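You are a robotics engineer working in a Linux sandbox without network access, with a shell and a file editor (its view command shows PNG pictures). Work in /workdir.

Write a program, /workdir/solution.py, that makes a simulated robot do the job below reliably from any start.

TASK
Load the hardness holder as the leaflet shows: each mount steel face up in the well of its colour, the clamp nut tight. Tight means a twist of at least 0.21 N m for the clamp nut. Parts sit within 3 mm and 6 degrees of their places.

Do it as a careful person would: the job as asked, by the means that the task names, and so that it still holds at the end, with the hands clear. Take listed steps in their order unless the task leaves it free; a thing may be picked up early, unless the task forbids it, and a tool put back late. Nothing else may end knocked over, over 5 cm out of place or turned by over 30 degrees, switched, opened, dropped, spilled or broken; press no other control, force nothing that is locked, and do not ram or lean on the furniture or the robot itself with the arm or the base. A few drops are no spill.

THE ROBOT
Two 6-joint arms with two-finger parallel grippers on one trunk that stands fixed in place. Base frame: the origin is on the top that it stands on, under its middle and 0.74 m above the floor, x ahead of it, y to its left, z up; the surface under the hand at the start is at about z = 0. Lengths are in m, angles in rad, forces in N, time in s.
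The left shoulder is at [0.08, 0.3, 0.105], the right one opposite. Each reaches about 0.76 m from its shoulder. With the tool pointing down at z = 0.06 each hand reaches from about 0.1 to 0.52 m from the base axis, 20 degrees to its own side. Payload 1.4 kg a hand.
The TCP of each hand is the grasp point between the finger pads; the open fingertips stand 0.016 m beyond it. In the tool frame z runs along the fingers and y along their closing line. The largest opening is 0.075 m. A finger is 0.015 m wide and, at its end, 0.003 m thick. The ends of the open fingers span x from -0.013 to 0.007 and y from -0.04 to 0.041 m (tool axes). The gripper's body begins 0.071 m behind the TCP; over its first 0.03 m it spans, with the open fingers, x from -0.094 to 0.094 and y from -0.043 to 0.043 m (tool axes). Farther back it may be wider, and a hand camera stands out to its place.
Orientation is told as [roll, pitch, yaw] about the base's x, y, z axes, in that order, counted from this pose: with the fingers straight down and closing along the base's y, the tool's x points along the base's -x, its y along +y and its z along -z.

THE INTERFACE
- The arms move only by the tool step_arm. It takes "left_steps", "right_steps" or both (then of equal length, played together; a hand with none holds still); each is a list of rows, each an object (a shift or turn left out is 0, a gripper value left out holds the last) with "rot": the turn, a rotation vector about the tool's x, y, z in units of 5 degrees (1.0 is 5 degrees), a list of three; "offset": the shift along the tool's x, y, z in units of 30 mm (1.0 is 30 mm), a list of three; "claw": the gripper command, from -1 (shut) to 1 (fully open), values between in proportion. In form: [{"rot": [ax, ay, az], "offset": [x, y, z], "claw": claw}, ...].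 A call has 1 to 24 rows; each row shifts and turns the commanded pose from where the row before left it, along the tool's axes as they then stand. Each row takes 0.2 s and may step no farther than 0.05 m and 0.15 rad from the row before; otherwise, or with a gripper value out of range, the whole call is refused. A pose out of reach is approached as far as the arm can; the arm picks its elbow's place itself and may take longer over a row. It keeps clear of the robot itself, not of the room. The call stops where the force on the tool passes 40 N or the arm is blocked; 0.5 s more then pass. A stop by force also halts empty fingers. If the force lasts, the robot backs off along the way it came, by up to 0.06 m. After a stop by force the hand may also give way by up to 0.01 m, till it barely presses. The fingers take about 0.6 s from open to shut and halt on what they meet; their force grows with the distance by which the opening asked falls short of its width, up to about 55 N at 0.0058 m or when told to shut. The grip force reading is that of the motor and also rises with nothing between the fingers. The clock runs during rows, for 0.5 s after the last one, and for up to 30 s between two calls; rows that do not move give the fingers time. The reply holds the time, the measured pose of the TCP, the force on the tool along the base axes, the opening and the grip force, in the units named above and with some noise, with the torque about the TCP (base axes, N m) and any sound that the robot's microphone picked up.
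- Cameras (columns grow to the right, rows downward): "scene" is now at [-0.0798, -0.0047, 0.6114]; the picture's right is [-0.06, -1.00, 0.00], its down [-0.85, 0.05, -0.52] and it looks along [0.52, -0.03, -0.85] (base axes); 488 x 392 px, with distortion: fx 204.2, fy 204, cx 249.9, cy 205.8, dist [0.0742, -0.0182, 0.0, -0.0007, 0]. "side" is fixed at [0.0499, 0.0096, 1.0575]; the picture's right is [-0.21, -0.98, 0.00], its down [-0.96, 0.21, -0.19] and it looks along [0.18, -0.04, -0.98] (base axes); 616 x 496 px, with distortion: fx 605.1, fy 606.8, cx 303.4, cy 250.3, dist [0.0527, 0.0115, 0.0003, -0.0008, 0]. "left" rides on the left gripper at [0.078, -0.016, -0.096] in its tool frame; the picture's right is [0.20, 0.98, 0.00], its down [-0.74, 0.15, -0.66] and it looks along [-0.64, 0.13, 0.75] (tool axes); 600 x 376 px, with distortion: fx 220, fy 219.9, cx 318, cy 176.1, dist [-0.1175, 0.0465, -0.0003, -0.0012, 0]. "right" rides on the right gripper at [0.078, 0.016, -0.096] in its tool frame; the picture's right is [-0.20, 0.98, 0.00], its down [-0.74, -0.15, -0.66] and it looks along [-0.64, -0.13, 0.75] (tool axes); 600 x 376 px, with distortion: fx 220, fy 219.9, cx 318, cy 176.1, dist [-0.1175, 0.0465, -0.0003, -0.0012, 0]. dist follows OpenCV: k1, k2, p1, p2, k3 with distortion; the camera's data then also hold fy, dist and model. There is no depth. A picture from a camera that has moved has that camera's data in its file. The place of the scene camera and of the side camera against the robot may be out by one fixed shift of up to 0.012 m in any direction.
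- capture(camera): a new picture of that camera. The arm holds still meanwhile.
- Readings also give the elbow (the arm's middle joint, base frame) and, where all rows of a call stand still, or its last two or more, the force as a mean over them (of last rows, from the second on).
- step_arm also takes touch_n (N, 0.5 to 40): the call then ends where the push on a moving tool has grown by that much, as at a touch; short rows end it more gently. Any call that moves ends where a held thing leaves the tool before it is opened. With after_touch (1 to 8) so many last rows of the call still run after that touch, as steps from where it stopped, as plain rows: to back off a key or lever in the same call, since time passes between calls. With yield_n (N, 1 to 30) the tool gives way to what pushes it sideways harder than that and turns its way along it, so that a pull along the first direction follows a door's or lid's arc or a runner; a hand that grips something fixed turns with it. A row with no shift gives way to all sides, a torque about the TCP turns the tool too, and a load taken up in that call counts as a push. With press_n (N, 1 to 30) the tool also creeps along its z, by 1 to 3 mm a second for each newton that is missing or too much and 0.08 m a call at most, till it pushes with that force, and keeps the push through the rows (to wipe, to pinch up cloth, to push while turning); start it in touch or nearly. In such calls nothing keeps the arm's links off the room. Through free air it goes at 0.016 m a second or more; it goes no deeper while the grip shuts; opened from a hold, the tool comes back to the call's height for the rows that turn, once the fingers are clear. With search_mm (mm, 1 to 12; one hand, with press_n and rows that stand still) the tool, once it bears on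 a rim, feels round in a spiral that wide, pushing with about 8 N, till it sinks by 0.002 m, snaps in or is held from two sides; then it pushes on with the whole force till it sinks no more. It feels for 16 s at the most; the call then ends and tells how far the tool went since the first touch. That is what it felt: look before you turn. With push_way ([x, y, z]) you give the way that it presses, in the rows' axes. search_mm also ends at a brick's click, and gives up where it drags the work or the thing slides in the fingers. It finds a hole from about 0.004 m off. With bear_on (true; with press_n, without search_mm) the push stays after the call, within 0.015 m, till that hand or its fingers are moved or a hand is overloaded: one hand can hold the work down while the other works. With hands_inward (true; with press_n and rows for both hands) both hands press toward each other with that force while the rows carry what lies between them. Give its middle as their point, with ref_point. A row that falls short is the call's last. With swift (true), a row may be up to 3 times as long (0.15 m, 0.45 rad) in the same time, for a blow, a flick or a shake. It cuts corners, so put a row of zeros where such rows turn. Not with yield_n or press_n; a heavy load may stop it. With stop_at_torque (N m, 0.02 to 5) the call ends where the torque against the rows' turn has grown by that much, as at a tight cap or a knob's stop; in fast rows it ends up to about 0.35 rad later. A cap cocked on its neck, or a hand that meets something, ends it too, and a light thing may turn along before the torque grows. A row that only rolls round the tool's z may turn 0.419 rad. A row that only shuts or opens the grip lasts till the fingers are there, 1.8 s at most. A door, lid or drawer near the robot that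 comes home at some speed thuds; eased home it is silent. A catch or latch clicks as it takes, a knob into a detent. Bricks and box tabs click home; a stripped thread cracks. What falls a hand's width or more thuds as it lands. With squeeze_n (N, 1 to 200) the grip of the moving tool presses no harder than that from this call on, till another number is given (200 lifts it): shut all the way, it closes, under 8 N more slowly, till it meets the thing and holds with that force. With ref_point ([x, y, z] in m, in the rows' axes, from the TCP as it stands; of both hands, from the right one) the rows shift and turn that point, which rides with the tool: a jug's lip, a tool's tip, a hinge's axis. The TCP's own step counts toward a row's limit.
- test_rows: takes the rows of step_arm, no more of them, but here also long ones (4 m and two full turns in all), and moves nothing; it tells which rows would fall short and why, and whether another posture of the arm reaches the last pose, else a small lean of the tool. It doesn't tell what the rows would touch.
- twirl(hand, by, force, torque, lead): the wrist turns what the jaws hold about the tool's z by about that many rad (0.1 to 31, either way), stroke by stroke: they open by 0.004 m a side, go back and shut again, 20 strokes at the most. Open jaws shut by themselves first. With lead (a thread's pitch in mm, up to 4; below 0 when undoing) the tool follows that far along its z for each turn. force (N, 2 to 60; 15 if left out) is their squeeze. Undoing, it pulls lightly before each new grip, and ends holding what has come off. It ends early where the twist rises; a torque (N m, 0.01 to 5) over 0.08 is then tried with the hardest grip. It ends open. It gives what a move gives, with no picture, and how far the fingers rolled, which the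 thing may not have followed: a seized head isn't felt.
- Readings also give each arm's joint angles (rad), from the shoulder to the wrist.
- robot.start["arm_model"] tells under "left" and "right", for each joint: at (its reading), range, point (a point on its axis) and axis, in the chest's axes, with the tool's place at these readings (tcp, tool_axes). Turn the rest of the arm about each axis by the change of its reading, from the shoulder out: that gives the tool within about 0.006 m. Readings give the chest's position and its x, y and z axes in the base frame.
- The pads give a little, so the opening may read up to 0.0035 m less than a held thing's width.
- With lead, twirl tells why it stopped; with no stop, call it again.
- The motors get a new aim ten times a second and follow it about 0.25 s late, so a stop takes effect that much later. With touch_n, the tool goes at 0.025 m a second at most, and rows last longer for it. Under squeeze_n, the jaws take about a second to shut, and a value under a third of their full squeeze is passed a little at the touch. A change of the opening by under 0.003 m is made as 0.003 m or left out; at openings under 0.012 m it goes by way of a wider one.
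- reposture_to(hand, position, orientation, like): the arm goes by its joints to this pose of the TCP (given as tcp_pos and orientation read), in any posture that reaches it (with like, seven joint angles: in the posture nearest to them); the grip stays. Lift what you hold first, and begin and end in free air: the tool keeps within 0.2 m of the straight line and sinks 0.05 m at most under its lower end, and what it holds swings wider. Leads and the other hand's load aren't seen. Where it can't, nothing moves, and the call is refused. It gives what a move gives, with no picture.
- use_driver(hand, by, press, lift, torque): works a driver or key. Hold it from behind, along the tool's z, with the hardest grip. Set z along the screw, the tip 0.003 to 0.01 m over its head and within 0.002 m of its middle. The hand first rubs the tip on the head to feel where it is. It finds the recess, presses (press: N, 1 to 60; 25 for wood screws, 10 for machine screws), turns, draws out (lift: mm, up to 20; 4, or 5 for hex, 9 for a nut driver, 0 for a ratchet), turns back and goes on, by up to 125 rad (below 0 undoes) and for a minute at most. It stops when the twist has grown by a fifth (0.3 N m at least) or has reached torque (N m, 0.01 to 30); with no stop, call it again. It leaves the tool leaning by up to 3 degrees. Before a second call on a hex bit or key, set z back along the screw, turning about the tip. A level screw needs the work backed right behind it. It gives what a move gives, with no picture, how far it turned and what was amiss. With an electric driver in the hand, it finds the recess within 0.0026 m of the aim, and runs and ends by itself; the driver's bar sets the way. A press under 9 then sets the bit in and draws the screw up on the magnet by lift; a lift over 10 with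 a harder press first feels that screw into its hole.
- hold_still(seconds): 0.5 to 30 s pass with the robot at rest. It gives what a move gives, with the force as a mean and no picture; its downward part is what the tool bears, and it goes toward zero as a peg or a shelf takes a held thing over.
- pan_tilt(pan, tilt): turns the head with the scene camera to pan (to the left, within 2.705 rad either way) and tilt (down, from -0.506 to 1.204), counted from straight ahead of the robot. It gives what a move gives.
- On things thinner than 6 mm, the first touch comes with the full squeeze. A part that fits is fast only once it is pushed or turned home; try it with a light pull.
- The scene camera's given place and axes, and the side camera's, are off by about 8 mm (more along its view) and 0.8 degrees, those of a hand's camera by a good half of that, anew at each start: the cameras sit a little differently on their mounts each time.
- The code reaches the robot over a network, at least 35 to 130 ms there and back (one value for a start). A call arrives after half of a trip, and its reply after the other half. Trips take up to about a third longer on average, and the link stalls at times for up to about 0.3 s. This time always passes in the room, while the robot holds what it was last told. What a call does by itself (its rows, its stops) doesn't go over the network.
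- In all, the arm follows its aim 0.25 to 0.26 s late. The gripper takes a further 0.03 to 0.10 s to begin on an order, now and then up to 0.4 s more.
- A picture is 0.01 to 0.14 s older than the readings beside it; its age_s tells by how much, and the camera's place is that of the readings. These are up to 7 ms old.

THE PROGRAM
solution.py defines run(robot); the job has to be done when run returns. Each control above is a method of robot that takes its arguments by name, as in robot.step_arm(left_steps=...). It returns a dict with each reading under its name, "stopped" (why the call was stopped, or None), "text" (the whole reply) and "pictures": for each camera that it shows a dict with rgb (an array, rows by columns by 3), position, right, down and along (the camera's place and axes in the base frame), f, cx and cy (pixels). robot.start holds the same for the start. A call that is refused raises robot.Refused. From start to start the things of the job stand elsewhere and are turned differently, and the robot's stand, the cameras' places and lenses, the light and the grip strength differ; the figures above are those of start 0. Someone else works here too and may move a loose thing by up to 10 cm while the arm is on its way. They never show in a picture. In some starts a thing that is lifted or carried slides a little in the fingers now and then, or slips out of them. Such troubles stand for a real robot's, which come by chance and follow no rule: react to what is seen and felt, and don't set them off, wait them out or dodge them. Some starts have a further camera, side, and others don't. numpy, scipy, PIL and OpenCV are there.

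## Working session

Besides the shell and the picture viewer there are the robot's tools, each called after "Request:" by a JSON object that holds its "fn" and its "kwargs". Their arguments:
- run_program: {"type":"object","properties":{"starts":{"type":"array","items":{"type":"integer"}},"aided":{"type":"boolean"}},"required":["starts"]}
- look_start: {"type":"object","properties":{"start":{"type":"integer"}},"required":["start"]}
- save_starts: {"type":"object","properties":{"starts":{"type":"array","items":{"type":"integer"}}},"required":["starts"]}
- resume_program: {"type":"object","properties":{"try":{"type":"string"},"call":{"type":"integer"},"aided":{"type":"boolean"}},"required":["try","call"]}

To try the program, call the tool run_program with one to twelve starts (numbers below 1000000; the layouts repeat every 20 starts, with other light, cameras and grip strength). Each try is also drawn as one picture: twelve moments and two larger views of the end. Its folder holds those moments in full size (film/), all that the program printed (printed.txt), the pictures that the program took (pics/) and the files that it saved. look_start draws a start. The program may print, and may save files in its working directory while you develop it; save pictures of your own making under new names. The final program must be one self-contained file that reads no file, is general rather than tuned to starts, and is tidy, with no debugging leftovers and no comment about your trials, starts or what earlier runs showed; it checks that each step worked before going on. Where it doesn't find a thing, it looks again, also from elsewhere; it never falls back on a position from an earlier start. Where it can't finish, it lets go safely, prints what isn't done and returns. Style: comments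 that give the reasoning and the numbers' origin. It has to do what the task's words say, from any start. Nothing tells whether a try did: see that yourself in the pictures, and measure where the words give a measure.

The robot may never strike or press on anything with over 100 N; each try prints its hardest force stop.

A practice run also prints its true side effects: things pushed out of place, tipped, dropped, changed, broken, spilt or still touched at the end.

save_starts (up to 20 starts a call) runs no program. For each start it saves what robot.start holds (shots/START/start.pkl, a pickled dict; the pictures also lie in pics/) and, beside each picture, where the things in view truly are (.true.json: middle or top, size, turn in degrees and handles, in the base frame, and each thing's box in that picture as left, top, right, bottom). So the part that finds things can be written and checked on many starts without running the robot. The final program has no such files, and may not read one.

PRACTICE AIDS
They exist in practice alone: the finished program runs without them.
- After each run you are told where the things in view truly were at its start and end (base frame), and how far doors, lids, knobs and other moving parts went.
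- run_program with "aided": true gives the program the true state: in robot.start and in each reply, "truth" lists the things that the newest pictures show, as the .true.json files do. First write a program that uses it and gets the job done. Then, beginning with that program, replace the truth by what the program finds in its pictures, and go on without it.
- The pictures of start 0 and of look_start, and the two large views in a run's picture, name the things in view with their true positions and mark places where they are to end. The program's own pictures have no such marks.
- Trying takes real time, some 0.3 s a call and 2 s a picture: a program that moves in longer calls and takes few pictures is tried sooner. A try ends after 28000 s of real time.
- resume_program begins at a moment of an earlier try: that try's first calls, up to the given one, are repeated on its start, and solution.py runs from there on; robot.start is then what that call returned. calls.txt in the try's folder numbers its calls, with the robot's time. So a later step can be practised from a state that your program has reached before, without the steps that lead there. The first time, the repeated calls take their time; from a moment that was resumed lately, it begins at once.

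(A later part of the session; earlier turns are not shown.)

```bash
cd /workdir && sed -n '431,490p' runs/022_start127/out.txt | cut -c1-230; cat devlog.py | head -80
```

```text
728 plan clamp (-119.5 79.8 8.0 T0 y0) q3.2  true(-119 79 8 T0 y18) right cost 0.2 yaw 150 pitch -8 FINAL [ 0.  0. 83.] T0
731   pick clamp (-120.0 79.3 8.0 T0 y0) q1.0  true(-119 79 8 T0 y18) fix 0.85/102 err [ -1.8   1.8 -33.4]
733   pick clamp (-120.0 78.9 8.0 T0 y0) q1.0  true(-119 79 8 T0 y18) fix 0.83/97 err [ -0.6   0.8 -14.2]
735   pick clamp (-120.0 78.7 8.1 T0 y0) q1.0  true(-119 79 8 T0 y18) fix 0.81/95 err [-0.1 -1.3 -1.3]
737   shut 32.5
738   feel clamp (-119.3 79.9 7.9 T0 y0) q1.0  true(-118 80 8 T0 y15) fix 0.83/95 sup 0.80 grip [ 1.   0.1 15.1] [-8.1 -0.1] gap 32.5 F [ 0.9 -0.3  6.8]
740   feel clamp (-119.7 80.4 38.8 T0 y0) q1.0  true(-119 80 39 T0 y16) fix 0.86/96 sup 0.88 grip [ 1.1 -0.3 14.8] [-8.1 -0.1] gap 32.5 F [ 1.   1.2 -2.9]
740 put clamp (-119.7 80.4 38.8 T0 y0) q1.0  true(-119 80 39 T0 y16) right cost 0.1 yaw 0 pitch 0 FINAL [ 0.  0. 83.] T0
740 DROP clamp (-119.7 80.4 38.8 T0 y0) q1.0  true(-119 80 39 T0 y16) row 13 of 22
741 INTERRUPTED a part has slipped out of the fingers
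745   check 0.20 46 [ 0. -0.  0.]
747   check 0.24 46 [-0.2  0.1 -0. ]
749 seek clamp ?
751 seek clamp ?
753 seek clamp ?
753 cross (array([-44.2,  24.4,  55.1]), np.float64(0.676797375474713))
753 plan clamp (-44.2 24.4 55.1 T0 y0) q1.0 inferred true(-44 24 53 T14 y-65) right cost 0.2 yaw 15 pitch -8 FINAL [ 0.  0. 83.] T0
761   shut 35.7
762   feel clamp (-45.1 24.5 54.1 T0 y0) q1.0 inferred true(-44 23 54 T15 y-65) fix 0.88/222 sup 0.42 grip [ 1.6  0.4 13.9] [-8.2 -0. ] gap 35.7 F [0.3 0.6 4. ]
764   feel clamp (-45.1 23.9 82.8 T0 y-0) q1.0 inferred true(-44 23 82 T15 y-66) fix 0.87/252 sup 0.49 grip [ 1.4  0.1 13.7] [-8.2 -0. ] gap 35.7 F [ 0.6  0.1 -2.6]
764 put clamp (-45.1 23.9 82.8 T0 y-0) q1.0 inferred true(-44 23 82 T15 y-66) right cost 2.8 yaw 0 pitch 0 relay [  50.  -170.    19.5] T8
768   feel clamp (54.9 -167.3 61.3 T7 y60) q1.0 inferred true(56 -169 64 T47 y-1) fix 0.86/102 sup 0.87 grip [-1.5 -0.4 15.4] [34.7 -0. ] gap 35.7 F [ 2.8  0.7 18.5]
772   set down clamp (56.4 -168.2 18.0 T0 y61) q0.0 inferred true(44 -229 18 T180 y169)
774 inspect clamp ?
776 seek clamp ?
778 seek clamp (43.9 -230.0 20.4 T18 y-100) q0.0  true(44 -229 18 T180 y169)
780 inspect clamp (43.2 -231.0 18.0 T0 y-100) q2.6  true(44 -229 18 T180 y169)
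780 plan clamp (43.2 -231.0 18.0 T0 y-100) q2.6 inferred true(44 -229 18 T180 y169) right cost 0.2 yaw 347 pitch -8 FINAL [ 0.  0. 83.] T0
782   pick clamp (42.1 -228.2 17.9 T0 y-100) q1.0 inferred true(44 -229 18 T180 y169) fix 0.93/66 err [ -6.7  -1.9 -31.8]
784   pick clamp (42.1 -228.2 17.9 T0 y-100) q0.0 inferred true(44 -229 18 T180 y169) fix 0.92/63 err [ -1.    0.  -16.4]
784 INTERRUPTED the part is not where it was
786 inspect clamp (44.1 -228.6 18.0 T0 y-100) q4.7 inferred true(44 -229 18 T180 y169)
786 plan clamp (44.1 -228.6 18.0 T0 y-100) q4.7 inferred true(44 -229 18 T180 y169) right cost 0.2 yaw 452 pitch -8 FINAL [ 0.  0. 83.] T0
789   pick clamp (43.1 -231.3 18.0 T0 y-100) q1.0 inferred true(44 -229 18 T180 y169) fix 0.76/145 err [ -5.9  -0.3 -32.1]
791   pick clamp (43.0 -231.9 17.9 T0 y-100) q1.0 inferred true(44 -229 18 T180 y169) fix 0.69/132 err [ -2.7   0.2 -16.4]
793   pick clamp (43.0 -232.2 17.9 T0 y-100) q1.0 inferred true(44 -229 18 T180 y169) fix 0.65/111 err [ 0.   0.1 -0.2]
795   shut 34.4
796   feel clamp (42.9 -232.3 17.7 T0 y-100) q1.0 inferred true(44 -229 18 T180 y169) fix 0.68/132 sup 0.69 grip [ 0.3  0.1 14.3] [-7.9  0.1] gap 34.4 F [0.6 0.3 5.4]
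798   feel clamp (42.7 -231.9 46.7 T0 y-100) q1.0 inferred true(43 -229 47 T180 y169) fix 0.72/175 sup 0.68 grip [ 0.3  0.2 14.4] [-7.9  0.1] gap 34.4 F [ 0.2 -0.2 -3.1]
798 put clamp (42.7 -231.9 46.7 T0 y-100) q1.0 inferred true(43 -229 47 T180 y169) right cost 0.1 yaw 0 pitch 0 FINAL [ 0.  0. 83.] T0
800   feel clamp (1.7 -6.1 102.1 T1 y-151) q1.0 inferred true(4 -5 104 T179 y122) fix 0.82/285 sup 0.75 grip [ 0.6  0.6 14.8] [-7.9  0.1] gap 34.1 F [1.7 0.  0. ]
803   feel clamp (0.7 -1.2 92.7 T0 y-150) q1.0 inferred true(3 0 94 T180 y122) fix 0.82/282 sup 0.74 grip [ 0.5  0.4 14.7] [-7.9  0.1] gap 34.1 F [0.2 0.2 0.9]
805   feel clamp (0.1 -1.2 89.0 T0 y-150) q1.0 inferred true(2 0 90 T180 y122) fix 0.82/286 sup 0.77 grip [ 0.7  0.4 14.8] [-7.9  0.1] gap 34.1 F [-0.4  0.1  0.4]
805   lined up 1.2 yaw -0.1
809   feel clamp (0.1 -0.7 93.5 T0 y-150) q1.0 inferred true(2 1 95 T180 y122) fix 0.82/283 sup 0.73 grip [ 0.5  0.5 14.7] [-7.9  0.1] gap 34.1 F [ 0.  -0.9  1.3]
811   feel clamp (-0.6 -0.2 87.9 T0 y-150) q1.0 inferred true(1 1 89 T179 y122) fix 0.81/285 sup 0.76 grip [ 0.7  0.4 14.8] [-7.9  0.1] gap 34.1 F [-0.3 -0.6  0.1]
811   lined up 0.7 yaw -0.1
813   feel clamp (-1.3 -1.0 78.7 T1 y-150) q1.0 inferred true(0 1 80 T178 y122) fix 0.82/280 sup 0.62 grip [ 0.3  0.3 14.3] [-7.9  0.1] gap 34.1 F [-0.2  1.2  1.5]
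815   feel clamp (-1.9 -1.3 79.8 T1 y-150) q1.0 inferred true(0 0 81 T178 y122) fix 0.82/280 sup 0.58 grip [ 0.2  0.3 14.3] [-7.9  0.1] gap 34.1 F [-0.6  0.5 -2.6]
818   check 0.27 46 [-0.3 -0.6 -0.2]
820   check 0.19 46 [-0.1 -0.3 -0.1]
822   check 0.21 46 [-0.3 -0.1 -0. ]
824   check 0.22 46 [-0.2 -0.3 -0.1]
826   check 0.20 46 [-0.1 -0.  -0. ]
828 seek clamp ?
830 seek clamp ?
832 seek clamp ?
832 cross (array([ -0.1, -55.5,  55.2]), np.float64(0.02039833917273359))
834 seek clamp ?
836 seek clamp ?


# ---- dev logging ----
import pickle, time, traceback, contextlib
np.set_printoptions(precision=1, suppress=True, linewidth=250)
STOP_BEFORE_NUT = False
class Tap:
    def __init__(s, robot):
        s._r = robot; s.start = robot.start; s.Refused = robot.Refused; s.n = 0; s.log = [('start', robot.start)]; s.truth = robot.start.get('truth'); s.t0 = time.time(); s.clock = 0; s.pics = 0; s.notes = {}; s.states = {}
        s.H = next((np.array(t['centre']) * [1, 1, 0] for t in s.truth or [] if t['name'] == 'holder base'), None)
    def __getattr__(s, name):
        f = getattr(s._r, name)
        def call(**k):
            if time.time() - s.t0 > 6000: raise RuntimeError('dev time limit')
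            r = f(**k); s.n += 1; s.pics += name == 'capture'
            c = dict(r); s.truth = r.get('truth') or s.truth; s.clock = r.get('clock', s.clock)
            if r.get('pictures'): c['pictures'] = {a: {x: y for x, y in b.items() if x != 'rgb'} for a, b in r['pictures'].items()}
            s.log.append((name, s.n, k, c)); return r
        return call
    def save(s):
        pickle.dump(s.log, open('log.pkl', 'wb')); pickle.dump(s.notes, open('views.pkl', 'wb')); pickle.dump((s.H, s.states), open('states.pkl', 'wb')); print('calls', s.n, 'clock', s.clock, 'real %.0f' % (time.time() - s.t0))
NAMES = dict(mount='polished mount', pin='guide pin', cover='window cover', washer='clamp washer', nut='clamp nut')
def true_of(part):
    if not TAP.truth or part.p is None: return ''
    H = TAP.H
    c = [(np.array(t['centre']) - H, t) for t in TAP.truth if t['name'] == NAMES[part.kind]]
    if not c: return ''
    c, t = min(c, key=lambda c: np.linalg.norm(c[0] - part.p))
    return ' true(%d %d %d T%d y%d)' % (*np.round(c * 1e3), t['tilt'], wrap(t['yaw'] + 90, 360))
def note(*items):
    out = []; arm = None
    for x in items:
        if isinstance(x, Part):
            out.append(x.name.split()[0] + (' ?' if x.p is None else ' (%.1f %.1f %.1f T%.0f y%.0f) q%.1f %s' % (*x.p * 1e3, np.degrees(tilt(x.R)), np.degrees(spin(x.R)), x.quality, x.steel or '')) + true_of(x))
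        elif isinstance(x, Arm):
            arm = x; out.append('fix %.2f/%d' % (x.view.fit.support, x.view.fit.used))
            if x.held and hasattr(x, 'last_fit'): out.append('sup %.2f grip %s %s gap %.1f F %s' % (x.last_fit.support, x.grip[0] * 1e3, x.grip[1][:2, 2] * 57.3, x.gap * 1e3, x.force))
        elif isinstance(x, Move):
            out.append('none' if x.arm is None else '%s cost %.1f yaw %.0f pitch %.0f %s %s T%.0f' % (x.arm.hand, x.cost, np.degrees(x.yaw), np.degrees(x.pitch), 'FINAL' if x.final else 'relay', x.p * 1e3, np.degrees(tilt(x.R))))
        elif isinstance(x, tuple): out.append('err %s' % ((arm.pose()[0] - x[0]) @ x[1] * 1e3))
        else: out.append(str(x))
    print(TAP.n, *out)
_look = Arm.look
def look(self):
    self.view = v = _look(self)
    TAP.notes[TAP.n] = dict(n=TAP.n, hand=self.hand, p=v.p, R=v.R, trusted=v.trusted, gap=self.gap, tool=self.pose(), cam=(self.camera_place, self.camera_axes), held=self.held and self.held.name, parts={p.name: (p.p, p.R, p.seated) for p in self.world.parts})
    return v
Arm.look = look
_run = run
def run(robot):
    global TAP
    TAP = Tap(robot); err = None
    with open('out.txt', 'w', buffering=1) as f, contextlib.redirect_stdout(f):
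        try: _run(TAP)
        except Exception: err = traceback.format_exc(); print(err)
    if err: print(err[-400:])
    print(''.join(l for l in open('out.txt') if 'Not done' in l or 'Stopped' in l or 'is loaded' in l), end='')
    TAP.save()


def state_of(job):
    def clean(a): return {k: v for k, v in a.__dict__.items() if k not in ('robot', 'world', 'view', 'last_fit', 'reply', 'held')}
    w = job.world
    return dict(parts=[dict(p.__dict__, failed=[]) for p in w.parts], world={k: w.__dict__[k] for k in ('mirages',)},
        arms=[dict(clean(a), held=w.parts.index(a.held) if a.held else None) for a in job.arms], arm=job.arms.index(job.arm) if job.arm else None)
STATE = None
_set_up, _search, _note = Job.set_up, Job.search, note
def set_up(job):
    global JOB
    JOB = job
    if not STATE: return _set_up(job)
    import base64, zlib
    st = pickle.loads(zlib.decompress(base64.b64decode(STATE))); w = job.world
    TAP.n = st['n']; TAP.H = st['H']
    for p, d in zip(w.parts, st['parts']): p.__dict__.update({k: v for k, v in d.items() if k not in ('solids', 'radius', 'height')})
    w.__dict__.update(st['world'])
    for d in st['arms']:
        a = Arm.__new__(Arm); a.__dict__.update(d); a.robot, a.world, a.reply = job.robot, w, job.robot.start; a.held = None if d['held'] is None else w.parts[d['held']]; job.arms.append(a)
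    job.arm = None if st['arm'] is None else job.arms[st['arm']]
def search(job, wanted, whole=False):
```

```bash
cd /workdir && cat src/f_find.py
```

```text
# ------------------------------------------------------------------------------------------------
# Finding parts
# ------------------------------------------------------------------------------------------------

# Each colour's range of hue (degrees), and the way in log RGB that it differs from board and table.
HUES = {'green': (125, 165), 'blue': (200, 235), 'red': (-12, 12), 'yellow': (41, 62),
        'brass': (29, 58)}
STANDS_OUT = {'green': (-1, 1, 0), 'blue': (-1, 0, 1), 'red': (1, -1, 0), 'yellow': (.5, .5, -1),
              'brass': (.5, .5, -1), 'white': (0, .5, .5), 'black': (-.5, -.5, 0)}
# Where parts can be, as a box: the board and 12 cm around it, but not behind the leaflet's foot.
BENCH = (-.21, -.45, .19, .45)
CORNERS = np.array([[1, 1, 0], [-1, 1, 0], [1, -1, 0], [-1, -1, 0]])


def has_colour(colours, name):
    """How well (0 to 1) colours have a part's hue, or its want of one. Glare pales them a lot."""
    hsv = cv2.cvtColor(colours.reshape(1, -1, 3), cv2.COLOR_RGB2HSV).reshape(colours.shape)
    hue, saturation = hsv[..., 0], hsv[..., 1]
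    if name not in HUES:
        return np.clip((.36 - saturation) / .1, 0, 1)
    low, high = HUES[name]
    beyond = np.abs(wrap(hue - (low + high) / 2, 360)) - (high - low) / 2
    return np.clip(1 - beyond / 5, 0, 1) * np.clip((saturation - .12) / .1, 0, 1)


def standing_out(colours, name):
    """A level that is higher on a part of this colour than around it."""
    logs = np.log(colours + 8)
    # Shadows are as dark as a black part under glare, but on the table they are brown.
    tint = .4 * np.abs(logs[..., 0] - logs[..., 2]) * (name == 'black')
    return logs @ np.float32(STANDS_OUT[name]) - tint


def blobs(view, part, count=4):
    """Places where a patch of the part's size and colour stands out on most sides."""
    pitch, (_, radius, height) = .002, part.solids[0]
    points, image = view.plan_view(BENCH[:2], BENCH[2:], BOARD[4] + .7 * height, pitch)
    seen = view.shows(points) & (np.linalg.norm(points - view.p, axis=-1) < .42)
    image = cv2.GaussianBlur(image, (0, 0), 1)
    level, own = standing_out(image, part.colour), has_colour(image, part.colour)
    total = sides = 0
    for way in circle([0, 0, 0], 1 / pitch, 16)[:, :2]:
        inner, outer = (tuple(np.round(way * (radius + out)).astype(int)) for out in (-.004, .008))
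        both = np.roll(seen, inner, (0, 1)) & np.roll(seen, outer, (0, 1))
        contrast = np.roll(level, inner, (0, 1)) - np.roll(level, outer, (0, 1))
        total = total + both * np.roll(own, inner, (0, 1)) * np.clip(contrast / .25, -1, 1)
        sides = sides + both
    merit = cv2.GaussianBlur(total / np.maximum(sides, 12), (0, 0), 1.5)
    peaks = (merit == cv2.dilate(merit, np.ones((11, 11)))) & (merit > .35)
    return points[peaks][merit[peaks].argsort()[::-1][:count]]


def resting_poses(view, part, spot, surface):
    """The poses in which the part could rest on the line of sight to a spot, with their odds.

    surface(xy) gives the height of what there is to rest on.
    """
    headings = np.radians(np.arange(0, 360, 20))
    if part.kind == 'cover':
        attitudes = turn(2, np.radians(np.arange(0, 180, 5)))
    else:
        leans = (.5, .8, 1.05, 1.3) if part.kind == 'pin' else (.3, .5, .8, 1.2)
        attitudes = [np.eye(3)] + [turn(2, heading) @ turn(1, lean) for lean in (*leans, np.pi / 2)
                                   for heading in headings]
    stand = STANDS[2]
    p = view.p + (spot - view.p) * (stand[3] + part.height / 2 - view.p[2]) / (spot[2] - view.p[2])
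    if part.kind == 'washer' and np.linalg.norm(p[:2] - stand[:2]) < .015:
        yield p, np.eye(3), 1.
        return
    levels = {0, BOARD[4], PLATE[4], FLOOR, *surface(np.linspace(spot, view.p, 40)[:12])}
    for R, level in itertools.product(attitudes, levels):
        p = view.p + (spot - view.p) * (level + part.rise(R) - view.p[2]) / (spot[2] - view.p[2])
        # What is under the part and at its two ends; the place is still unsure by some mm.
        reach = np.hypot(part.radius, part.height / 2) * unit(R[:, 2] * [1, 1, 0])
        under = surface(p + .007 * CORNERS)
        if level == FLOOR:
            # A mount that falls into a well may stand, lean or lie in it.
            holes = {'mount': WELLS.values(), 'pin': PIN_HOLES * (R[2, 2] == 1).item()}
            if any(np.linalg.norm((p - hole)[:2]) < .012 for hole in holes.get(part.kind, ())):
                yield p, R, 1. if R[2, 2] == 1 else .9
        elif R[2, 2] == 1:
            if level in under and level >= surface(p + max(part.radius - .008, 0) * CORNERS).max():
                yield p, R, 1.
        elif R[2, 2] < .01:
            if level in under:
                yield p, R, .9
        elif level == surface(p + reach):
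            # A part leans only on something: mostly a step, seldom cloth or another part.
            yield p, R, .95 if surface(p - reach) > level else .75


def match(view, world, part, spot, others):
    """The resting pose near a spot whose outline fits this view and the others best, or None."""
    tries = []
    for p, R, odds in resting_poses(view, part, spot, world.surface if others else ground):
        merit, p = best_shift([view, *others], part, p, R)
        tries.append((odds * merit, p, R, odds))
    tries.sort(key=lambda entry: -entry[0])
    fits = []
    for _, p, R, odds in tries[:2] + [entry for entry in tries[2:] if entry[2][2, 2] == 1][:1]:
        leaning = .01 < R[2, 2] < 1
        turns = np.diag([.02, .02, .05] if part.kind == 'cover'
                        else [.1 * leaning, .1 * leaning, .1 * (R[2, 2] < 1)])
        for reaches in ((3, 2), (2, 2)):
            fit = refit(view, world, part, (p, R), np.diag([.002, .002, .0003 + .001 * leaning]),
                        turns[turns.any(1)], reaches)
            p, R = fit.p, fit.R
        checks = [refit(other, world, part, (p, R), .0007 * np.eye(3), [], (2, 2))
                  for other in others]
        enough = .5 if others else .7
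        fit.score = odds * np.mean([f.support * min(f.in_view / enough, 1) for f in [fit, *checks]])
        fit.sups = [f.support for f in [fit, *checks]]  #D
        fits.append(fit)
    return max(fits, key=lambda fit: fit.score, default=None)


def likeness(view, world, part, p, R):
    """How well (0 to 1) what is seen there suits the part, round its outline and on its face."""
    middle, radius, height = part.solids[0]
    rims = moved(np.vstack([circle([0, 0, middle + end * height / 2], radius, 40)
                            for end in (1, -1)]), p, R)[:, :3]
    hull = cv2.convexHull(view.project(rims).astype(np.float32), returnPoints=False).ravel()
    hull = rims[np.r_[hull, hull[0]]]
    run = np.r_[0, np.linalg.norm(np.diff(view.project(hull), axis=0), axis=1).cumsum()]
    points = np.stack([np.interp(np.arange(32) / 32 * run[-1], run, c) for c in hull.T], 1)
    # The colours 2 px, or 1.3 mm if that is more, to either side of the silhouette.
    pixels = view.project(points)
    out = unit(np.roll(pixels, -1, 0) - np.roll(pixels, 1, 0))[:, ::-1] * [1, -1]
    step = out * max(2, .0013 * view.focal[0] / np.linalg.norm(p - view.p))
    inner, outer = view.sample(pixels + np.array([-step, step]))
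    seen = view.shows(points) & ~world.hidden(view.p, points, [part])
    contrast = standing_out(inner, part.colour) - standing_out(outer, part.colour)
    suits = (seen * has_colour(inner, part.colour) * np.clip(contrast / .12, 0, 1)).sum() \
        / max(seen.sum(), 20)
    # Black mount and nut, and yellow mount and washer, differ mainly in what is on their faces.
    if part.kind in ('mount', 'washer', 'nut'):
        marks = face_marks(view, part, p, facing(view, p, R))
        lead = (marks[0] - marks[1]) * (1 if part.kind == 'mount' else -1) if marks else 0
        suits *= np.clip(.9 + lead, .4, 1)
    return suits


def sight(view, world, part, spot, others=()):
    """Match the part near a spot and score the result, from 0 to 1. None if nothing fits."""
    fit = match(view, world, part, spot, others)
    if fit:
        fit.shape = fit.score  #D
        fit.score *= np.mean([likeness(one, world, part, fit.p, fit.R) for one in [view, *others]])
        fit.view, fit.like = view, (part.kind, part.colour)
    return fit


def track(view, world, part):
    """Measure a part that is known to within some mm. It need not be in full view."""
    p, R = best_shift([view], part, part.p, part.R)[1], part.R
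    upright = abs(R[2, 2]) > .995
    turns = np.diag([0, 0, .03] if upright else [.04 * (abs(R[2, 2]) > .1)] * 2 + [.04])
    # Away from the holder the camera's height is unsure, and the part's size has to tell it.
    shifts = np.diag([.002, .002, .0004 if view.trusted else .002])
    for reaches in ((3, 2), (2, 2)):
        fit = refit(view, world, part, (p, R), shifts, turns[turns.any(1)], reaches)
        p, R = fit.p, fit.R
    return fit.support > .55 and fit.used > 14 and likeness(view, world, part, p, R) > .2 and fit


def in_plain_view(view, world, part):
    """Whether the part could not be missed in this picture, if it is where it is thought to be."""
    _, radius, height = part.solids[0]
    rim = circle(part.p + height / 4 * UP, radius, 12)[:, :3]
    return (np.linalg.norm(part.p - view.p) < .36 and unit(view.p - part.p)[2] > .55
            and (view.shows(rim, 8) & ~world.hidden(view.p, rim, [part])).mean() > .8)


def is_mirage(world, fit):
    return any(like == fit.like and np.linalg.norm(fit.p - p) < .012 for like, p in world.mirages)


def accounted_for(world, fit):
    """Whether a sighting is only another, known part seen again, or was found to be nothing."""
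    beyond = fit.p + .03 * unit(fit.p - fit.view.p)
    for part in world.parts:
        for middle, radius, height in part.solids if part.p is not None else ():
            if behind_cylinder(fit.view.p, beyond[None], part.p + middle * part.R[:, 2],
                               part.R[:, 2], radius + .003, height + .004)[0]:
                return True
    return is_mirage(world, fit)


def assign(world, sightings, least):
    """Give the sightings that score at least so much to the missing parts, the best first."""
    for fit in sorted(sightings, key=lambda fit: -fit.score):
        for part in world.missing():
            if fit.score >= least and fit.like == (part.kind, part.colour) \
                    and not accounted_for(world, fit):
                adopt(fit.view, part, fit.p, fit.R)
                part.quality = 0.


def credit(view, part, fit):
    """How far to believe a sighting. The plate is full of round things in the parts' colours."""
    marks = part.kind == 'mount' and face_marks(view, part, fit.p, facing(view, fit.p, fit.R))
    if not inside(PLATE, fit.p) or (marks and marks[0] > .45):
        return 1
    # An empty well is much like a black part, and its ring somewhat like one of its colour.
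    if min(np.linalg.norm((fit.p - well)[:2]) for well in WELLS.values()) < .012:
        return .4 if part.colour == 'black' else .55
    return .7


def observe(view, world, parts):
    """Measure these parts anew where the picture shows them; forget those that are gone.

    Gives the sightings of whatever parts are then missing. The clear ones are taken at once.
    """
    for part in parts:
        if part.p is None or part.cross_sighted or not in_plain_view(view, world, part):
            continue
        fit = sight(view, world, part, part.p)
        score = fit.score if fit else 0.
        quality = score * (1 if view.trusted else .8) / np.linalg.norm(part.p - view.p)
        if score > .4:
            part.doubts, part.confirmed = 0, True
            if quality > part.quality:
                adopt(view, part, fit.p, fit.R)
                part.quality = quality
        elif score < .25 and not behind_clutter(view.p, part.p):
            # Glare can hide a part from one place, but hardly from two.
            part.doubts += 1
            if part.doubts > 1:
                part.forget()
    sightings = []
    for part in {(part.kind, part.colour): part for part in world.missing()}.values():
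        spots = list(blobs(view, part))
        if part.kind == 'mount' and view.shows(WELLS[part.colour]):
            spots.append(WELLS[part.colour] + .002 * UP)    # there it merges with its ring
        for fit in filter(None, (sight(view, world, part, spot) for spot in spots)):
            fit.score *= credit(view, part, fit)
            sightings.append(fit)
    assign(world, sightings, .7)
    return sightings


def blinded(view, world, part):
    """A copy of a view that is blind to known edges, and to the ring of the part's colour."""
    view = copy.copy(view)
    view.mask = view.mask.copy()
    rims = [(well, radius) for name, well in WELLS.items() for radius in np.linspace(
        RING_INNER, RING_OUTER, 4 if name == part.colour != 'black' else 2)]
    if world.cover.p is not None:
        top = world.cover.p + (COVER_PLATE - world.cover.height / 2) * UP
        rims = rims * (not world.cover.seated) + [
            (top + world.cover.R @ (well * [1, 1, 0]), WINDOW) for well in WELLS.values()]
    rims += [(centre + height / 2 * UP, radius)
             for centre, axis, radius, height in world.cylinders() if abs(axis[2]) > .98]
    for centre, radius in rims:
        pixels = view.project(circle(centre, radius, 48)[:, :3])
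        cv2.polylines(view.mask, [(16 * pixels).astype(np.int32)], True, 1, 2, shift=4)
    return view


def cross_sight(views, world, part):
    """The sightings of a part on the plate or the cover.

    Both are full of circles that deceive a single view, so all the views have to agree.
    """
    def over_them(p, margin):
        return inside(PLATE, p, margin) or (cover.p is not None and np.linalg.norm(
            (p - cover.p)[:2]) < COVER_RADIUS + margin)

    cover, fits = world.cover, []
    blind = [blinded(view, world, part) for view in views]
    for view, first in zip(views, blind):
        spots = list(blobs(view, part))
        if part.kind == 'mount':
            spots.append(WELLS[part.colour] + .007 * UP)    # there it merges with its ring
        fits += [sight(first, world, part, spot, [other for other in blind if other is not first])
                 for spot in spots if over_them(spot, .045)]
    core = circle([0, 0, 0], .6 * min(part.radius, part.height / 2), 8)[:, :3]
    return [fit for fit in fits if fit and over_them(fit.p, .015) and not is_mirage(world, fit)
            and fit.p[2] > world.surface(fit.p + core).max() - .001]


def fallen_cover(view, world):
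    """The best sighting of a cover that lies on the holder, or leans away from it."""
    cover, tries = world.cover, []
    spots = np.mgrid[-.15:.151:.006, -.18:.181:.006, 0:1].reshape(3, -1).T
    top = (COVER_PLATE - cover.height / 2) * UP
    for lean, level in itertools.product((0, .15, .3, .45), (0, BOARD[4], PLATE[4], COVER_SEAT)):
        R = turn(2, np.arctan2(spots[:, 1], spots[:, 0])) @ turn(1, lean)
        p = spots + (level + cover.rise(R))[:, None] * UP
        rims = [p[:, None] + circle(top, COVER_RADIUS + out, 24)[:, :3] @ transposed(R)
                for out in (-.004, .004)]
        seen = view.shows(rims[0]) & view.shows(rims[1])
        inner, outer = (standing_out(view.sample(view.project(rim)), cover.colour) for rim in rims)
        # Brighter than what is round it, and evenly so, unlike the board round the dark plate.
        brighter = np.clip((inner - outer) / .25, -1, 1)
        uneven = np.minimum(np.abs(inner - np.median(inner, 1, keepdims=True)) / .25, 1)
        merit = (seen * (brighter - uneven)).sum(1) / np.maximum(seen.sum(1), 18)
        tries.append((merit.max(), p[merit.argmax()], R[merit.argmax()]))
    starts = [entry[1:] for entry in sorted(tries, key=lambda entry: -entry[0])[:4]]
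    # The windows repeat after 60 degrees, the pins' holes after 180.
    for angles, reaches in ((range(0, 60, 10), (8, 6, 4, 3)), ((0, 60, 120), (3, 2, 2))):
        fit = max((refit(view, world, cover, (p, R @ turn(2, np.radians(angle))), .005 * np.eye(3),
                         .08 * np.eye(3), reaches) for p, R in starts for angle in angles),
                  key=lambda fit: fit.support)
        starts = [(fit.p, fit.R)]
    fit.score = fit.support * min(fit.in_view / .55, 1) * likeness(view, world, cover, fit.p, fit.R)
    return fit
```

```bash
cd /workdir && cat src/e_track.py
```

```text
# ------------------------------------------------------------------------------------------------
# Measuring a part in a picture
# ------------------------------------------------------------------------------------------------

SHIFTS = np.mgrid[-5:6, -5:6, 0:1].reshape(3, -1).T * .0016        # over the ground
SLIDES = np.mgrid[-9:10, 0:1, -9:10].reshape(3, -1).T * .0015      # over the pads


def outline(part, eye):
    """The part's visible edges in its own frame, for an eye given in that frame."""
    middle, radius, height = part.solids[0]
    eye, half = eye - middle * UP, height / 2
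    bearing, aside = np.arctan2(eye[1], eye[0]), np.hypot(eye[0], eye[1])
    # The side faces the eye within `spread` of its bearing.
    spread = np.arccos(min(radius / max(aside, 1e-6), 1))
    count, spacing = (16, .0015) if part.kind == 'pin' else (28, .0025)
    edges = []
    if part.kind == 'cover':
        top = middle + half
        far = bearing + np.linspace(spread, 2 * np.pi - spread, 70)[1:-1]
        near = bearing + np.linspace(-1.4, 1.4, 10)
        edges = [arc([0, 0, top], COVER_RADIUS, far),
                 arc([0, 0, middle - half], COVER_RADIUS,
                     bearing + spread * np.linspace(-.9, .9, int(spread / .08))),
                 arc([0, 0, part.height / 2], BORE, near)]
        edges += [arc(well * [1, 1, 0] + top * UP, WINDOW, near) for well in WELLS.values()]
        edges += [circle([x, 0, top], PIN_HOLE, 16) for x in (-PIN_CIRCLE, PIN_CIRCLE)]
        return np.vstack(edges)
    # The rims are chamfered by 0.5 mm, and a smooth side fades 0.25 mm inside its silhouette.
    fade = .00025 * (part.kind in ('mount', 'pin'))
    for end in (1, -1):
        if end * eye[2] > half:
            edges.append(circle([0, 0, end * (half - .0002)], radius - .0001, count))
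        else:
            edges.append(arc([0, 0, end * (half - .0002 - fade)], radius - .0001 - fade,
                             bearing + spread * np.linspace(-.9, .9, count // 2)))
    # Seen from along the axis, the sides shrink to nothing.
    sides = int(height * aside / np.linalg.norm(eye) / spacing)
    for angle in (bearing - spread, bearing + spread)[:2 * (sides > 1)]:
        foot = (radius - fade) * np.array([np.cos(angle), np.sin(angle), 0])
        edges.append(line(foot - half * UP, foot + half * UP, sides, ends=(.12, .88)))
    return moved(np.vstack(edges), middle * UP, np.eye(3))


def refit(view, world, part, pose, shifts, turns, reaches=(4, 3, 2, 2)):
    """Fit the part near a pose. It may move by about these shifts (m) and turns (rad)."""
    p, R = pose
    shifts, turns = np.reshape(shifts, (-1, 3)), np.reshape(turns, (-1, 3))
    edges = outline(part, R.T @ (view.p - p))

    def pose_at(z):
        return p + z[:len(shifts)] @ shifts, rotation(z[len(shifts):] @ turns) @ R

    # So small a move hardly changes what is hidden.
    free = ~world.hidden(view.p, moved(edges, p, R)[:, :3], [part])
    fit = Fit(view, lambda z: moved(edges, *pose_at(z)), len(shifts) + len(turns), reaches,
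              lambda points: view.shows(points) & free)
    fit.p, fit.R = pose_at(fit.z)
    return fit


def best_shift(views, part, p, R, shifts=SHIFTS, odds=1):
    """Try the outline at all these shifts: the best merit (0 to 1) and the place that has it."""
    merit = np.zeros(len(shifts))
    for view in views:
        edges = moved(outline(part, R.T @ (view.p - p)), p, R)
        pixels, normals = view.project(edges[:, :3] + shifts[:, None]), view.normals(edges)[1]
        step = normals * max(1, .001 * view.focal[0] / np.linalg.norm(p - view.p))
        across, along = (np.linalg.norm(view.sample(pixels + way) - view.sample(pixels - way),
                                        axis=-1) for way in (step, step[:, ::-1] * [-1, 1]))
        seen = view.open_at(pixels)
        merit += (odds * (seen * (across - along) / (across + 20)).sum(1)
                  / np.maximum(seen.sum(1), .5 * len(normals)) / len(views))
    return merit.max(), p + shifts[merit.argmax()] * merit.any()


def facing(view, p, R):
    """The part's axes, turned over if need be so that z is the end that faces the camera."""
    return R if (view.p - p) @ R[:, 2] > 0 else R @ DOWN


def face_marks(view, part, p, R):
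    """Read the end face z of a part: is there a mount's steel on it, or a bore?

    The steel is a bolt cut lengthwise: a T, 19 mm long, with a head of 17 by 5 mm and a shank 9 mm
    wide. Gives the shares of the face's colour variance that a T and that a bore explain, and the
    axes turned so that x runs from the T's head to its end. None if the face is not in view.
    """
    grid = np.mgrid[-.0125:.0126:.0005, -.0125:.0126:.0005].reshape(2, -1).T
    grid = grid[np.linalg.norm(grid, axis=1) < .0128]
    points = p + np.c_[grid, np.full(len(grid), part.height / 2)] @ R.T
    seen = view.shows(points)
    if seen.mean() < .7 or unit(view.p - p) @ R[:, 2] < .3:
        return None
    grid, colours = grid[seen], view.sample(view.project(points[seen])[None])[0]
    colours = colours - colours.mean(0)
    angles = np.radians(np.arange(360))
    along = np.outer(np.cos(angles), grid[:, 0]) + np.outer(np.sin(angles), grid[:, 1])
    across = np.abs(np.outer(np.cos(angles), grid[:, 1]) - np.outer(np.sin(angles), grid[:, 0]))
    depth = np.maximum(np.minimum(.0095 - np.abs(along), .0045 - across),
                       np.minimum(.0025 - np.abs(along + .007), .0085 - across))
    shape = np.tanh(np.vstack([depth, .005 - np.linalg.norm(grid, axis=1)]) / .0008)
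    shape = unit(shape - shape.mean(1, keepdims=True))
    # A floor of 2 grey levels keeps the grain of a plain face from counting as a pattern.
    share = ((shape @ colours) ** 2).sum(1) / ((colours ** 2).sum() + 4 * colours.size)
    return share[:-1].max(), share[-1], R @ turn(2, angles[share[:-1].argmax()])


def adopt(view, part, p, R):
    """Take over a measured pose. An outline tells nothing of spin or ends, so these are kept."""
    if part.kind != 'cover' and part.p is not None:
        axis = part.R.T @ R[:, 2]
        R = part.R @ tipped_to(axis if axis[2] > 0 else -axis)
    part.p, part.R = p, R if part.kind == 'mount' or R[2, 2] > -.5 else R @ DOWN
    marks = face_marks(view, part, p, facing(view, p, R)) if part.kind == 'mount' else None
    # The steel is a mirror: what it reflects can spoil its shape, so only clear readings count.
    if marks and marks[0] > (.6 if part.steel == 'seen' else .4):
        change = rotation_vector(part.R.T @ marks[2])
        # A reading scatters by 2 degrees; one that agrees with those before is averaged in.
        share = .4 if part.steel == 'seen' and np.linalg.norm(change) < .1 else 1
        part.R, part.steel = part.R @ rotation(share * change), 'seen'


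def measure_grip(view, arm):
    """Measure how the held part sits in the fingers. If that is unsure, mark it as ill held."""
    part, (p, R) = arm.held, arm.pose()
    pinch = p + R @ PINCH

    def fitted(*start):
        # The pads fix the part sideways, but it may slide on them and swivel between them.
        return refit(view, arm.world, part, start, np.diag([.001, .0007, .001]) @ R.T,
                     np.diag([.01, .03, .03 * (part.kind == 'cover')]) @ R.T)

    # Along the line of sight a fit is biased by some tenths of a mm. So that this does not add up,
    # every fit starts from the same place in the fingers until the part has plainly moved.
    fit = fitted(part.p if arm.taken_at is None else p + R @ arm.taken_at, part.R)
    # So little shows of a pin in its hole that a wide search would find false matches.
    sunk = part.p[2] - part.rise(part.R) < ground(part.p) - .002 and fit.used < 20
    if fit.support < .6 + .1 * (part.kind == 'cover') and not sunk:
        swivels = [rotation(angle * R[:, 1]) for angle in np.arange(-1.6, 1.61, .1)]
        if part.kind == 'cover':        # the pads may have turned its boss from corner to flat
            swivels += [rotation(angle * part.R[:, 2]) for angle in np.arange(-.4, .41, .04)]
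        # One view hardly tells a slide along its line of sight; a downward one is likeliest.
        slides = SLIDES @ R.T
        odds = 1 - np.linalg.norm(slides * [25, 25, 5], axis=1)
        starts = [(*best_shift([view], part, pinch + swivel @ (part.p - pinch), swivel @ part.R,
                               slides, odds - .05 * np.linalg.norm(swivel - np.eye(3))),
                   swivel @ part.R) for swivel in swivels]
        starts.sort(key=lambda start: -start[0])
        near = fit
        for slid in (fitted(*start[1:]) for start in starts[:3]):
            # It has to fit better, and not merely by hiding its misfits behind the fingers.
            lead = .12 + .3 * np.linalg.norm(slid.R[:, 2] - part.R[:, 2])
            if (slid.support > max(near.support + lead, fit.support, .5) and slid.used > 16
                    and slid.support * slid.used > near.support * near.used):
                fit = slid
        # Only the wide cover shows well enough how far off it is to be trusted after a slide.
        far = np.linalg.norm(fit.p - part.p) > .004 or fit.R[:, 2] @ part.R[:, 2] < np.cos(.2)
        part.ill_held |= fit.support < .45 or (far and part.kind != 'cover')
    arm.last_fit = fit  #D
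    if fit.support < .35:
        return
    # The glint on a rim feigns up to 3 degrees of swivel, so less than 4 is not believed. The
    # lower end, which is what has to be aimed, is seen directly and stays as fitted.
    if part.kind != 'cover' and fit.R[:, 2] @ part.R[:, 2] > np.cos(.07):
        fit.p, fit.R = fit.p + part.height / 2 * (part.R - fit.R)[:, 2], part.R
    adopt(view, part, fit.p, fit.R)
    arm.grip = R.T @ (part.p - p), R.T @ part.R
    if arm.taken_at is None or np.linalg.norm(arm.grip[0] - arm.taken_at) > .0013:
        arm.taken_at = arm.grip[0]
```

```bash
cd /workdir && cat src/g_plan.py
```

```text
# ------------------------------------------------------------------------------------------------
# Choosing where to look from, how to grip and where to set down
# ------------------------------------------------------------------------------------------------

# How far below a part's top it is pinched. The fingertips reach 5 mm further, and have to stay
# above the plate when the part is in its seat.
PINCH_DEPTH = {'mount': .004, 'pin': .007, 'cover': .006, 'washer': 0., 'nut': .005}
# A part that is let go on its rim falls flat if it leans less than atan(width / height), which is
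# 56 degrees for a mount and 19 for a pin. These limits (rad) keep well inside that.
SAFE_LEAN = {'mount': .6, 'pin': .15, 'cover': .08, 'washer': .3, 'nut': .5}
# How far a part may still be over its resting place when it is let go. The fingertips reach
# further down than the thin washer, so they touch first.
LAST_DROP = {'mount': .002, 'pin': .002, 'cover': .002, 'washer': .005, 'nut': .002}
YAWS = np.radians(np.arange(0, 360, 15))
BOSS_FLATS = np.arange(len(YAWS)) % 3 == 0      # the cover's boss is an octagon
PITCHES = np.radians(np.arange(-40, 49, 8))
# A pitched hand has less of the part in its pads, and sees less well how it holds it.
PITCH_COST = 5
# Tool axes with a level closing line, by pitch and yaw.
ATTITUDES = turn(2, YAWS) @ turn(1, PITCHES)[:, None] @ DOWN
HOVER = .03
RELAY_COST = 2.5        # what one more pick and place is worth, against awkward poses
STROKE_STEP = .12       # rad; a row of step_arm may turn by 0.15


def shortfall(value, least, enough):
    """A cost that is 0 from `enough` on, 1 at `least`, and infinite below that."""
    return np.where(value < least, np.inf, (np.maximum(enough - value, 0) / (enough - least)) ** 2)


def lowest(cost, count=None):
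    """The flat indices of the lowest finite costs, in order."""
    return cost.ravel().argsort()[:np.isfinite(cost).sum()][:count]


def pose_costs(arm, p, R, gap, but):
    """How awkward tool poses are, for the joints and for what stands around."""
    q, margin = arm.solve(p, R)
    cost = 2 * shortfall(np.minimum(margin, arm.solve(p + HOVER * UP, R)[1]), .03, .25)
    fine = np.isfinite(cost)
    if fine.any():
        (fingers, rest), clutter = arm.clearances(q[fine], gap, but)
        # The robot's own body is known only to 12 mm; the robot itself has the last word on that.
        cost[fine] += (3 * shortfall(fingers, .0005, .008) + 2 * shortfall(rest, .003, .025)
                       + 5 * shortfall(arm.own_clearance(q[fine]), -.012, .03))
        # Cloth that gets between the fingers is carried off; the hand's body only dents it.
        cost[fine] += (30 * shortfall(np.maximum(clutter[0], -.06), -.06, .03)
                       + 12 * shortfall(np.maximum(clutter[1], -.1), -.1, .01))
    return cost + 4 * behind_clutter(p + HOVER * UP + R @ arm.camera_place, p + R @ PINCH)


def aiming_costs(arm, R):
    """A slanting tool is less sure in place, and a camera that is nearly level cannot aim it."""
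    sight = R @ unit(PINCH - arm.camera_place)
    return PITCH_COST * tilt(R @ DOWN) ** 2 + 6 * shortfall(-sight[..., 2], .2, .6)


def viewpoint(arm, target, distance, wanted=-UP, tried=()):
    """Cost, posture and line of sight for a look at the target, as near the wanted way as can be.

    Lines of sight that were tried before are avoided.
    """
    yaw, pitch, aside, scale = (grid.ravel() for grid in np.meshgrid(
        YAWS, np.radians(range(-30, 31, 10)), (-.5, 0, .5), (.8, 1, 1.2)))
    R = turn(2, yaw) @ turn(1, pitch) @ DOWN
    # These rays are drawn well above the fingertips in the picture.
    ray = apply(R @ arm.camera_axes, unit(np.c_[aside, 0 * aside - .4, 0 * aside + 1]))
    p = target - distance * scale[:, None] * ray - R @ arm.camera_place
    q, margin = arm.solve(p, R)
    cost = (shortfall(margin, 0, .1) + 6 * (1 - ray @ wanted) + .3 * np.abs(q - arm.q).max(1)
            + np.abs(aside) + 2 * np.abs(scale - 1) + shortfall(p[:, 2], .07, .08)
            + 2 * behind_clutter(p + R @ arm.camera_place, target))
    for way in tried:
        cost += 3 * shortfall(np.linalg.norm(ray - way, axis=1), 0, .6)
    likely = cost.argsort()[:400]
    room, clutter = arm.clearances(q[likely], WIDEST, [arm.held])
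    room = np.min([*room, arm.own_clearance(q[likely])], 0)
    cost = cost[likely] + shortfall(room, .02, .04) + shortfall(np.min(clutter, 0), 0, .02)
    best = likely[cost.argmin()]
    return cost.min(), q[best], ray[best]


def opening(part):
    """The fingers' opening for reaching round a part whose place is known to some mm."""
    return 2 * part.radius + (.02 if part.kind == 'pin' else .014)


def release(part):
    """Their opening for letting go at a seat, where there is little room beside it."""
    return 2 * part.radius + .006


def grip_pose(world, part, p, R, yaw, pitch):
    """Tool poses that close squarely across a part's axis, about along the level line at `yaw`."""
    closing = turn(2, yaw)[..., 1]
    closing = unit(closing - (closing @ R[:, 2])[..., None] * R[:, 2])
    up = unit(UP - closing[..., 2:] * closing)
    tool = np.stack([np.cross(closing, up), closing, up], -1) @ turn(1, pitch) @ DOWN
    # Near the top of a standing part, near the +z end of a lying pin, else in the middle.
    end = (abs(R[2, 2]) > .5 or part.kind == 'pin') * (1 if R[2, 2] > -.5 else -1)
    place = p + end * R[:, 2] * (part.height / 2 - PINCH_DEPTH[part.kind]) - tool @ PINCH
    # On a low part the pinch moves up a little, so that the fingertips clear the ground. Of the
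    # washer's 4 mm, they cannot spare more than 0.5.
    tips = gripper_points(opening(part))[0]
    tips = place[..., None, :] + tips[tips[:, 2] > 0] @ transposed(tool)
    spare = .0005 if part.kind == 'washer' else .0015
    under = np.maximum(ground(tips), np.minimum(world.surface(tips, [part]), p[2] - part.rise(R)))
    lack = np.clip(spare - (tips[..., 2] - under).min(-1), 0, .004)
    return place + lack[..., None] * UP, tool


def grips(arm, part, yaws=None, pitches=PITCHES):
    """The ways to take a part where it is: cost, yaw, pitch, and the part's pose in the tool."""
    p, R = part.p, part.R
    if yaws is None and part.kind == 'cover':
        yaws = YAWS[BOSS_FLATS] + spin(R)
    elif yaws is None:
        yaws = (YAWS if abs(R[2, 2]) > .5 else YAWS[::12]) + np.arctan2(R[1, 2], R[0, 2])
    yaw, pitch = (grid.ravel() for grid in np.meshgrid(yaws, pitches))
    place, tool = grip_pose(arm.world, part, p, R, yaw, pitch)
    cost = (pose_costs(arm, place, tool, opening(part), [part]) + PITCH_COST * pitch ** 2
            + shortfall(-np.abs(tool[:, 2, 1]), -.45, 0))
    for move in part.failed:
        if move.arm is arm:
            cost += 2 * np.exp(-(wrap(yaw - move.yaw) / .4) ** 2 - ((pitch - move.pitch) / .3) ** 2)
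    order = lowest(cost)
    back = transposed(tool[order])
    return cost[order], yaw[order], pitch[order], apply(back, p - place[order]), back @ R


def standing_costs(arm, part, p, gap):
    """Costs, by pitch and yaw, of having the hand on the part while it stands upright at p."""
    place, tool = grip_pose(arm.world, part, p, np.eye(3), *np.meshgrid(YAWS, PITCHES))
    return pose_costs(arm, place, tool, gap, [part]) + PITCH_COST * PITCHES[:, None] ** 2


class Seat:
    """Where a part belongs: its middle, and the turns that it may have there.

    Its underside meets the seat at the height `rim`, and ends at the height `floor`.
    """

    def __init__(self, part, xy, floor, rim, yaws=YAWS):
        self.p = np.array([xy[0], xy[1], floor + part.height / 2])
        self.floor, self.rim, self.yaws = floor, rim, np.array(yaws)


class Move:
    """One pick and place: the arm, the grip's yaw and pitch, and the part's pose at the end."""

    def __init__(self, cost=np.inf, arm=None, yaw=0., pitch=0., p=None, R=None, final=False):
        self.cost, self.arm, self.yaw, self.pitch = cost, arm, yaw, pitch
        self.p, self.R, self.final = p, R, final


def cheapest(moves):
    return min(moves, key=lambda move: move.cost, default=Move())


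def direct_move(arm, part, ways, seat):
    """The best of these grips for taking the part straight to its seat."""
    cost, yaw, pitch, held_p, held_R = ways
    R = turn(2, seat.yaws)
    tool = R @ transposed(held_R)[:, None]
    place = seat.p + LAST_DROP[part.kind] * UP - apply(tool, held_p[:, None])
    cost = cost[:, None] + aiming_costs(arm, tool)
    over = place + (seat.rim - seat.floor) * UP
    cost = cost + 2 * shortfall(arm.solve(over, tool)[1], .03, .15)
    # Only the likeliest are worth the test for clearance.
    likely = np.unravel_index(lowest(cost, 400), cost.shape)
    if not len(likely[0]):
        return Move()
    cost = cost[likely] + pose_costs(arm, place[likely], tool[likely], release(part), [part])
    grip, end = (index[cost.argmin()] for index in likely)
    return Move(cost.min(), arm, yaw[grip], pitch[grip], seat.p, R[end], True)


class Relays:
    """Free spots on the board for setting a part down, and the cost of going on from each."""

    def __init__(self, world, arms, part, seat):
        self.part, width = part, part.solids[0][1]
        spots = np.mgrid[-.055:.14:.035, -.29:.3:.03, 0:1].reshape(3, -1).T + BOARD[4] * UP
        room = np.min([np.linalg.norm((spots - centre)[:, :2], axis=1) - radius
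                       for centre, _, radius, _ in world.cylinders([part])], 0)
        spots = spots[(room > width + .018) & inside(BOARD, spots, -min(width + .015, .06))
                      & ~inside(PLATE, spots, width + .008)]
        self.spots = spots[np.abs(spots[:, 1]).argsort()[:40]]
        self.standing = {arm: np.array([standing_costs(arm, part, spot + part.height / 2 * UP,
                                                       opening(part)) for spot in self.spots])
                         .reshape(-1, *ATTITUDES.shape[:2]) for arm in arms}
        # From a standing part, by its turn: the hand keeps its pitch and its yaw on the part.
        self.upright = np.full((len(self.spots), len(YAWS)), np.inf)
        for arm in arms if seat else ():
            there = (standing_costs(arm, part, seat.p + LAST_DROP[part.kind] * UP, release(part))
                     + aiming_costs(arm, ATTITUDES))
            if part.kind == 'cover':
                there[:, ~BOSS_FLATS] = np.inf
            there = np.min([np.roll(there, -step, 1) for step in yaw_steps(seat.yaws)], 0)
            self.upright = np.minimum(self.upright, np.stack(
                [(self.standing[arm] + np.roll(there, step, 1)).min((1, 2))
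                 for step in range(len(YAWS))], 1))
        if not seat:
            self.upright[:] = 0
        # From a lying part, by where its top points: the hand has to come leaning over that end.
        best = np.min(list(self.standing.values()), 0)
        self.lying = 2 * RELAY_COST + 5 + np.minimum(
            best[:, -3:].min(1), np.roll(best[:, :2].min(1), len(YAWS) // 2, 1))

    def move(self, arm, ways):
        """The best of these grips for a move to one of the spots, counting what is then left."""
        part, (cost, yaw, pitch, held_p, held_R) = self.part, (values[:120] for values in ways)
        R = ATTITUDES @ held_R[:, None, None]
        lean, safe = tilt(R), SAFE_LEAN[part.kind]
        heading = yaw_steps(np.arctan2(R[..., 1, 2], R[..., 0, 2]))
        onward = self.upright[:, yaw_steps(spin(R))] + 5 * shortfall(-lean, -safe, 0) ** 2
        if part.kind in ('mount', 'pin', 'nut'):    # on its side a mount is steady within 33 deg
            onward = np.minimum(onward, self.lying[:, heading]
                                + 3 * shortfall(-np.abs(lean - np.pi / 2), -.4, 0))
        total = RELAY_COST + cost[:, None, None] + self.standing[arm][:, None] + onward
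        likely = lowest(total, 60)
        if not len(likely):
            return Move()
        spot, grip, *attitude = np.unravel_index(likely, total.shape)
        tool, R = ATTITUDES[tuple(attitude)], R[(grip, *attitude)]
        p = self.spots[spot] + part.rise(R)[:, None] * UP
        # The table was for an upright part held as usual; this is the pose as it will truly be.
        place = p + LAST_DROP[part.kind] * UP - apply(tool, held_p[grip])
        truly = pose_costs(arm, place, tool, opening(part), [part])
        total = total.ravel()[likely] + np.maximum(0, truly - self.standing[arm][(spot, *attitude)])
        best = total.argmin()
        return Move(total[best], arm, yaw[grip[best]], pitch[grip[best]], p[best], R[best])


def yaw_steps(angles):
    return np.round(angles / YAWS[1]).astype(int) % len(YAWS)


def plan(world, arms, part, seat, ways):
    """The best next move for a part, given each arm's ways to grip it. No seat: just aside."""
    ways = {arm: way for arm, way in ways.items() if len(way[0])}
    moves = [direct_move(arm, part, way, seat) for arm, way in ways.items()
             if seat and (part.kind != 'mount' or part.steel == 'seen') and not part.ill_held]
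    if ways and cheapest(moves).cost > RELAY_COST + min(way[0][0] for way in ways.values()) + 1:
        relays = Relays(world, arms, part, seat)
        moves += [relays.move(arm, way) for arm, way in ways.items()]
    return cheapest(moves)


def stroke_yaws(arm, p):
    """The yaws, clockwise, through which the upright hand can turn about this point."""
    yaws = -STROKE_STEP * np.arange(-25, 26) - arm.solve(p, DOWN)[0][5]
    q, margin = arm.solve(p + np.zeros((len(yaws), 3)), turn(2, yaws) @ DOWN)
    fine = (margin > .005) & (arm.own_clearance(q) > .02)
    runs = [[yaw for yaw, _ in run] for ok, run
            in itertools.groupby(zip(yaws, fine), key=lambda entry: entry[1]) if ok]
    return np.array(max(runs, key=len, default=[]))
```

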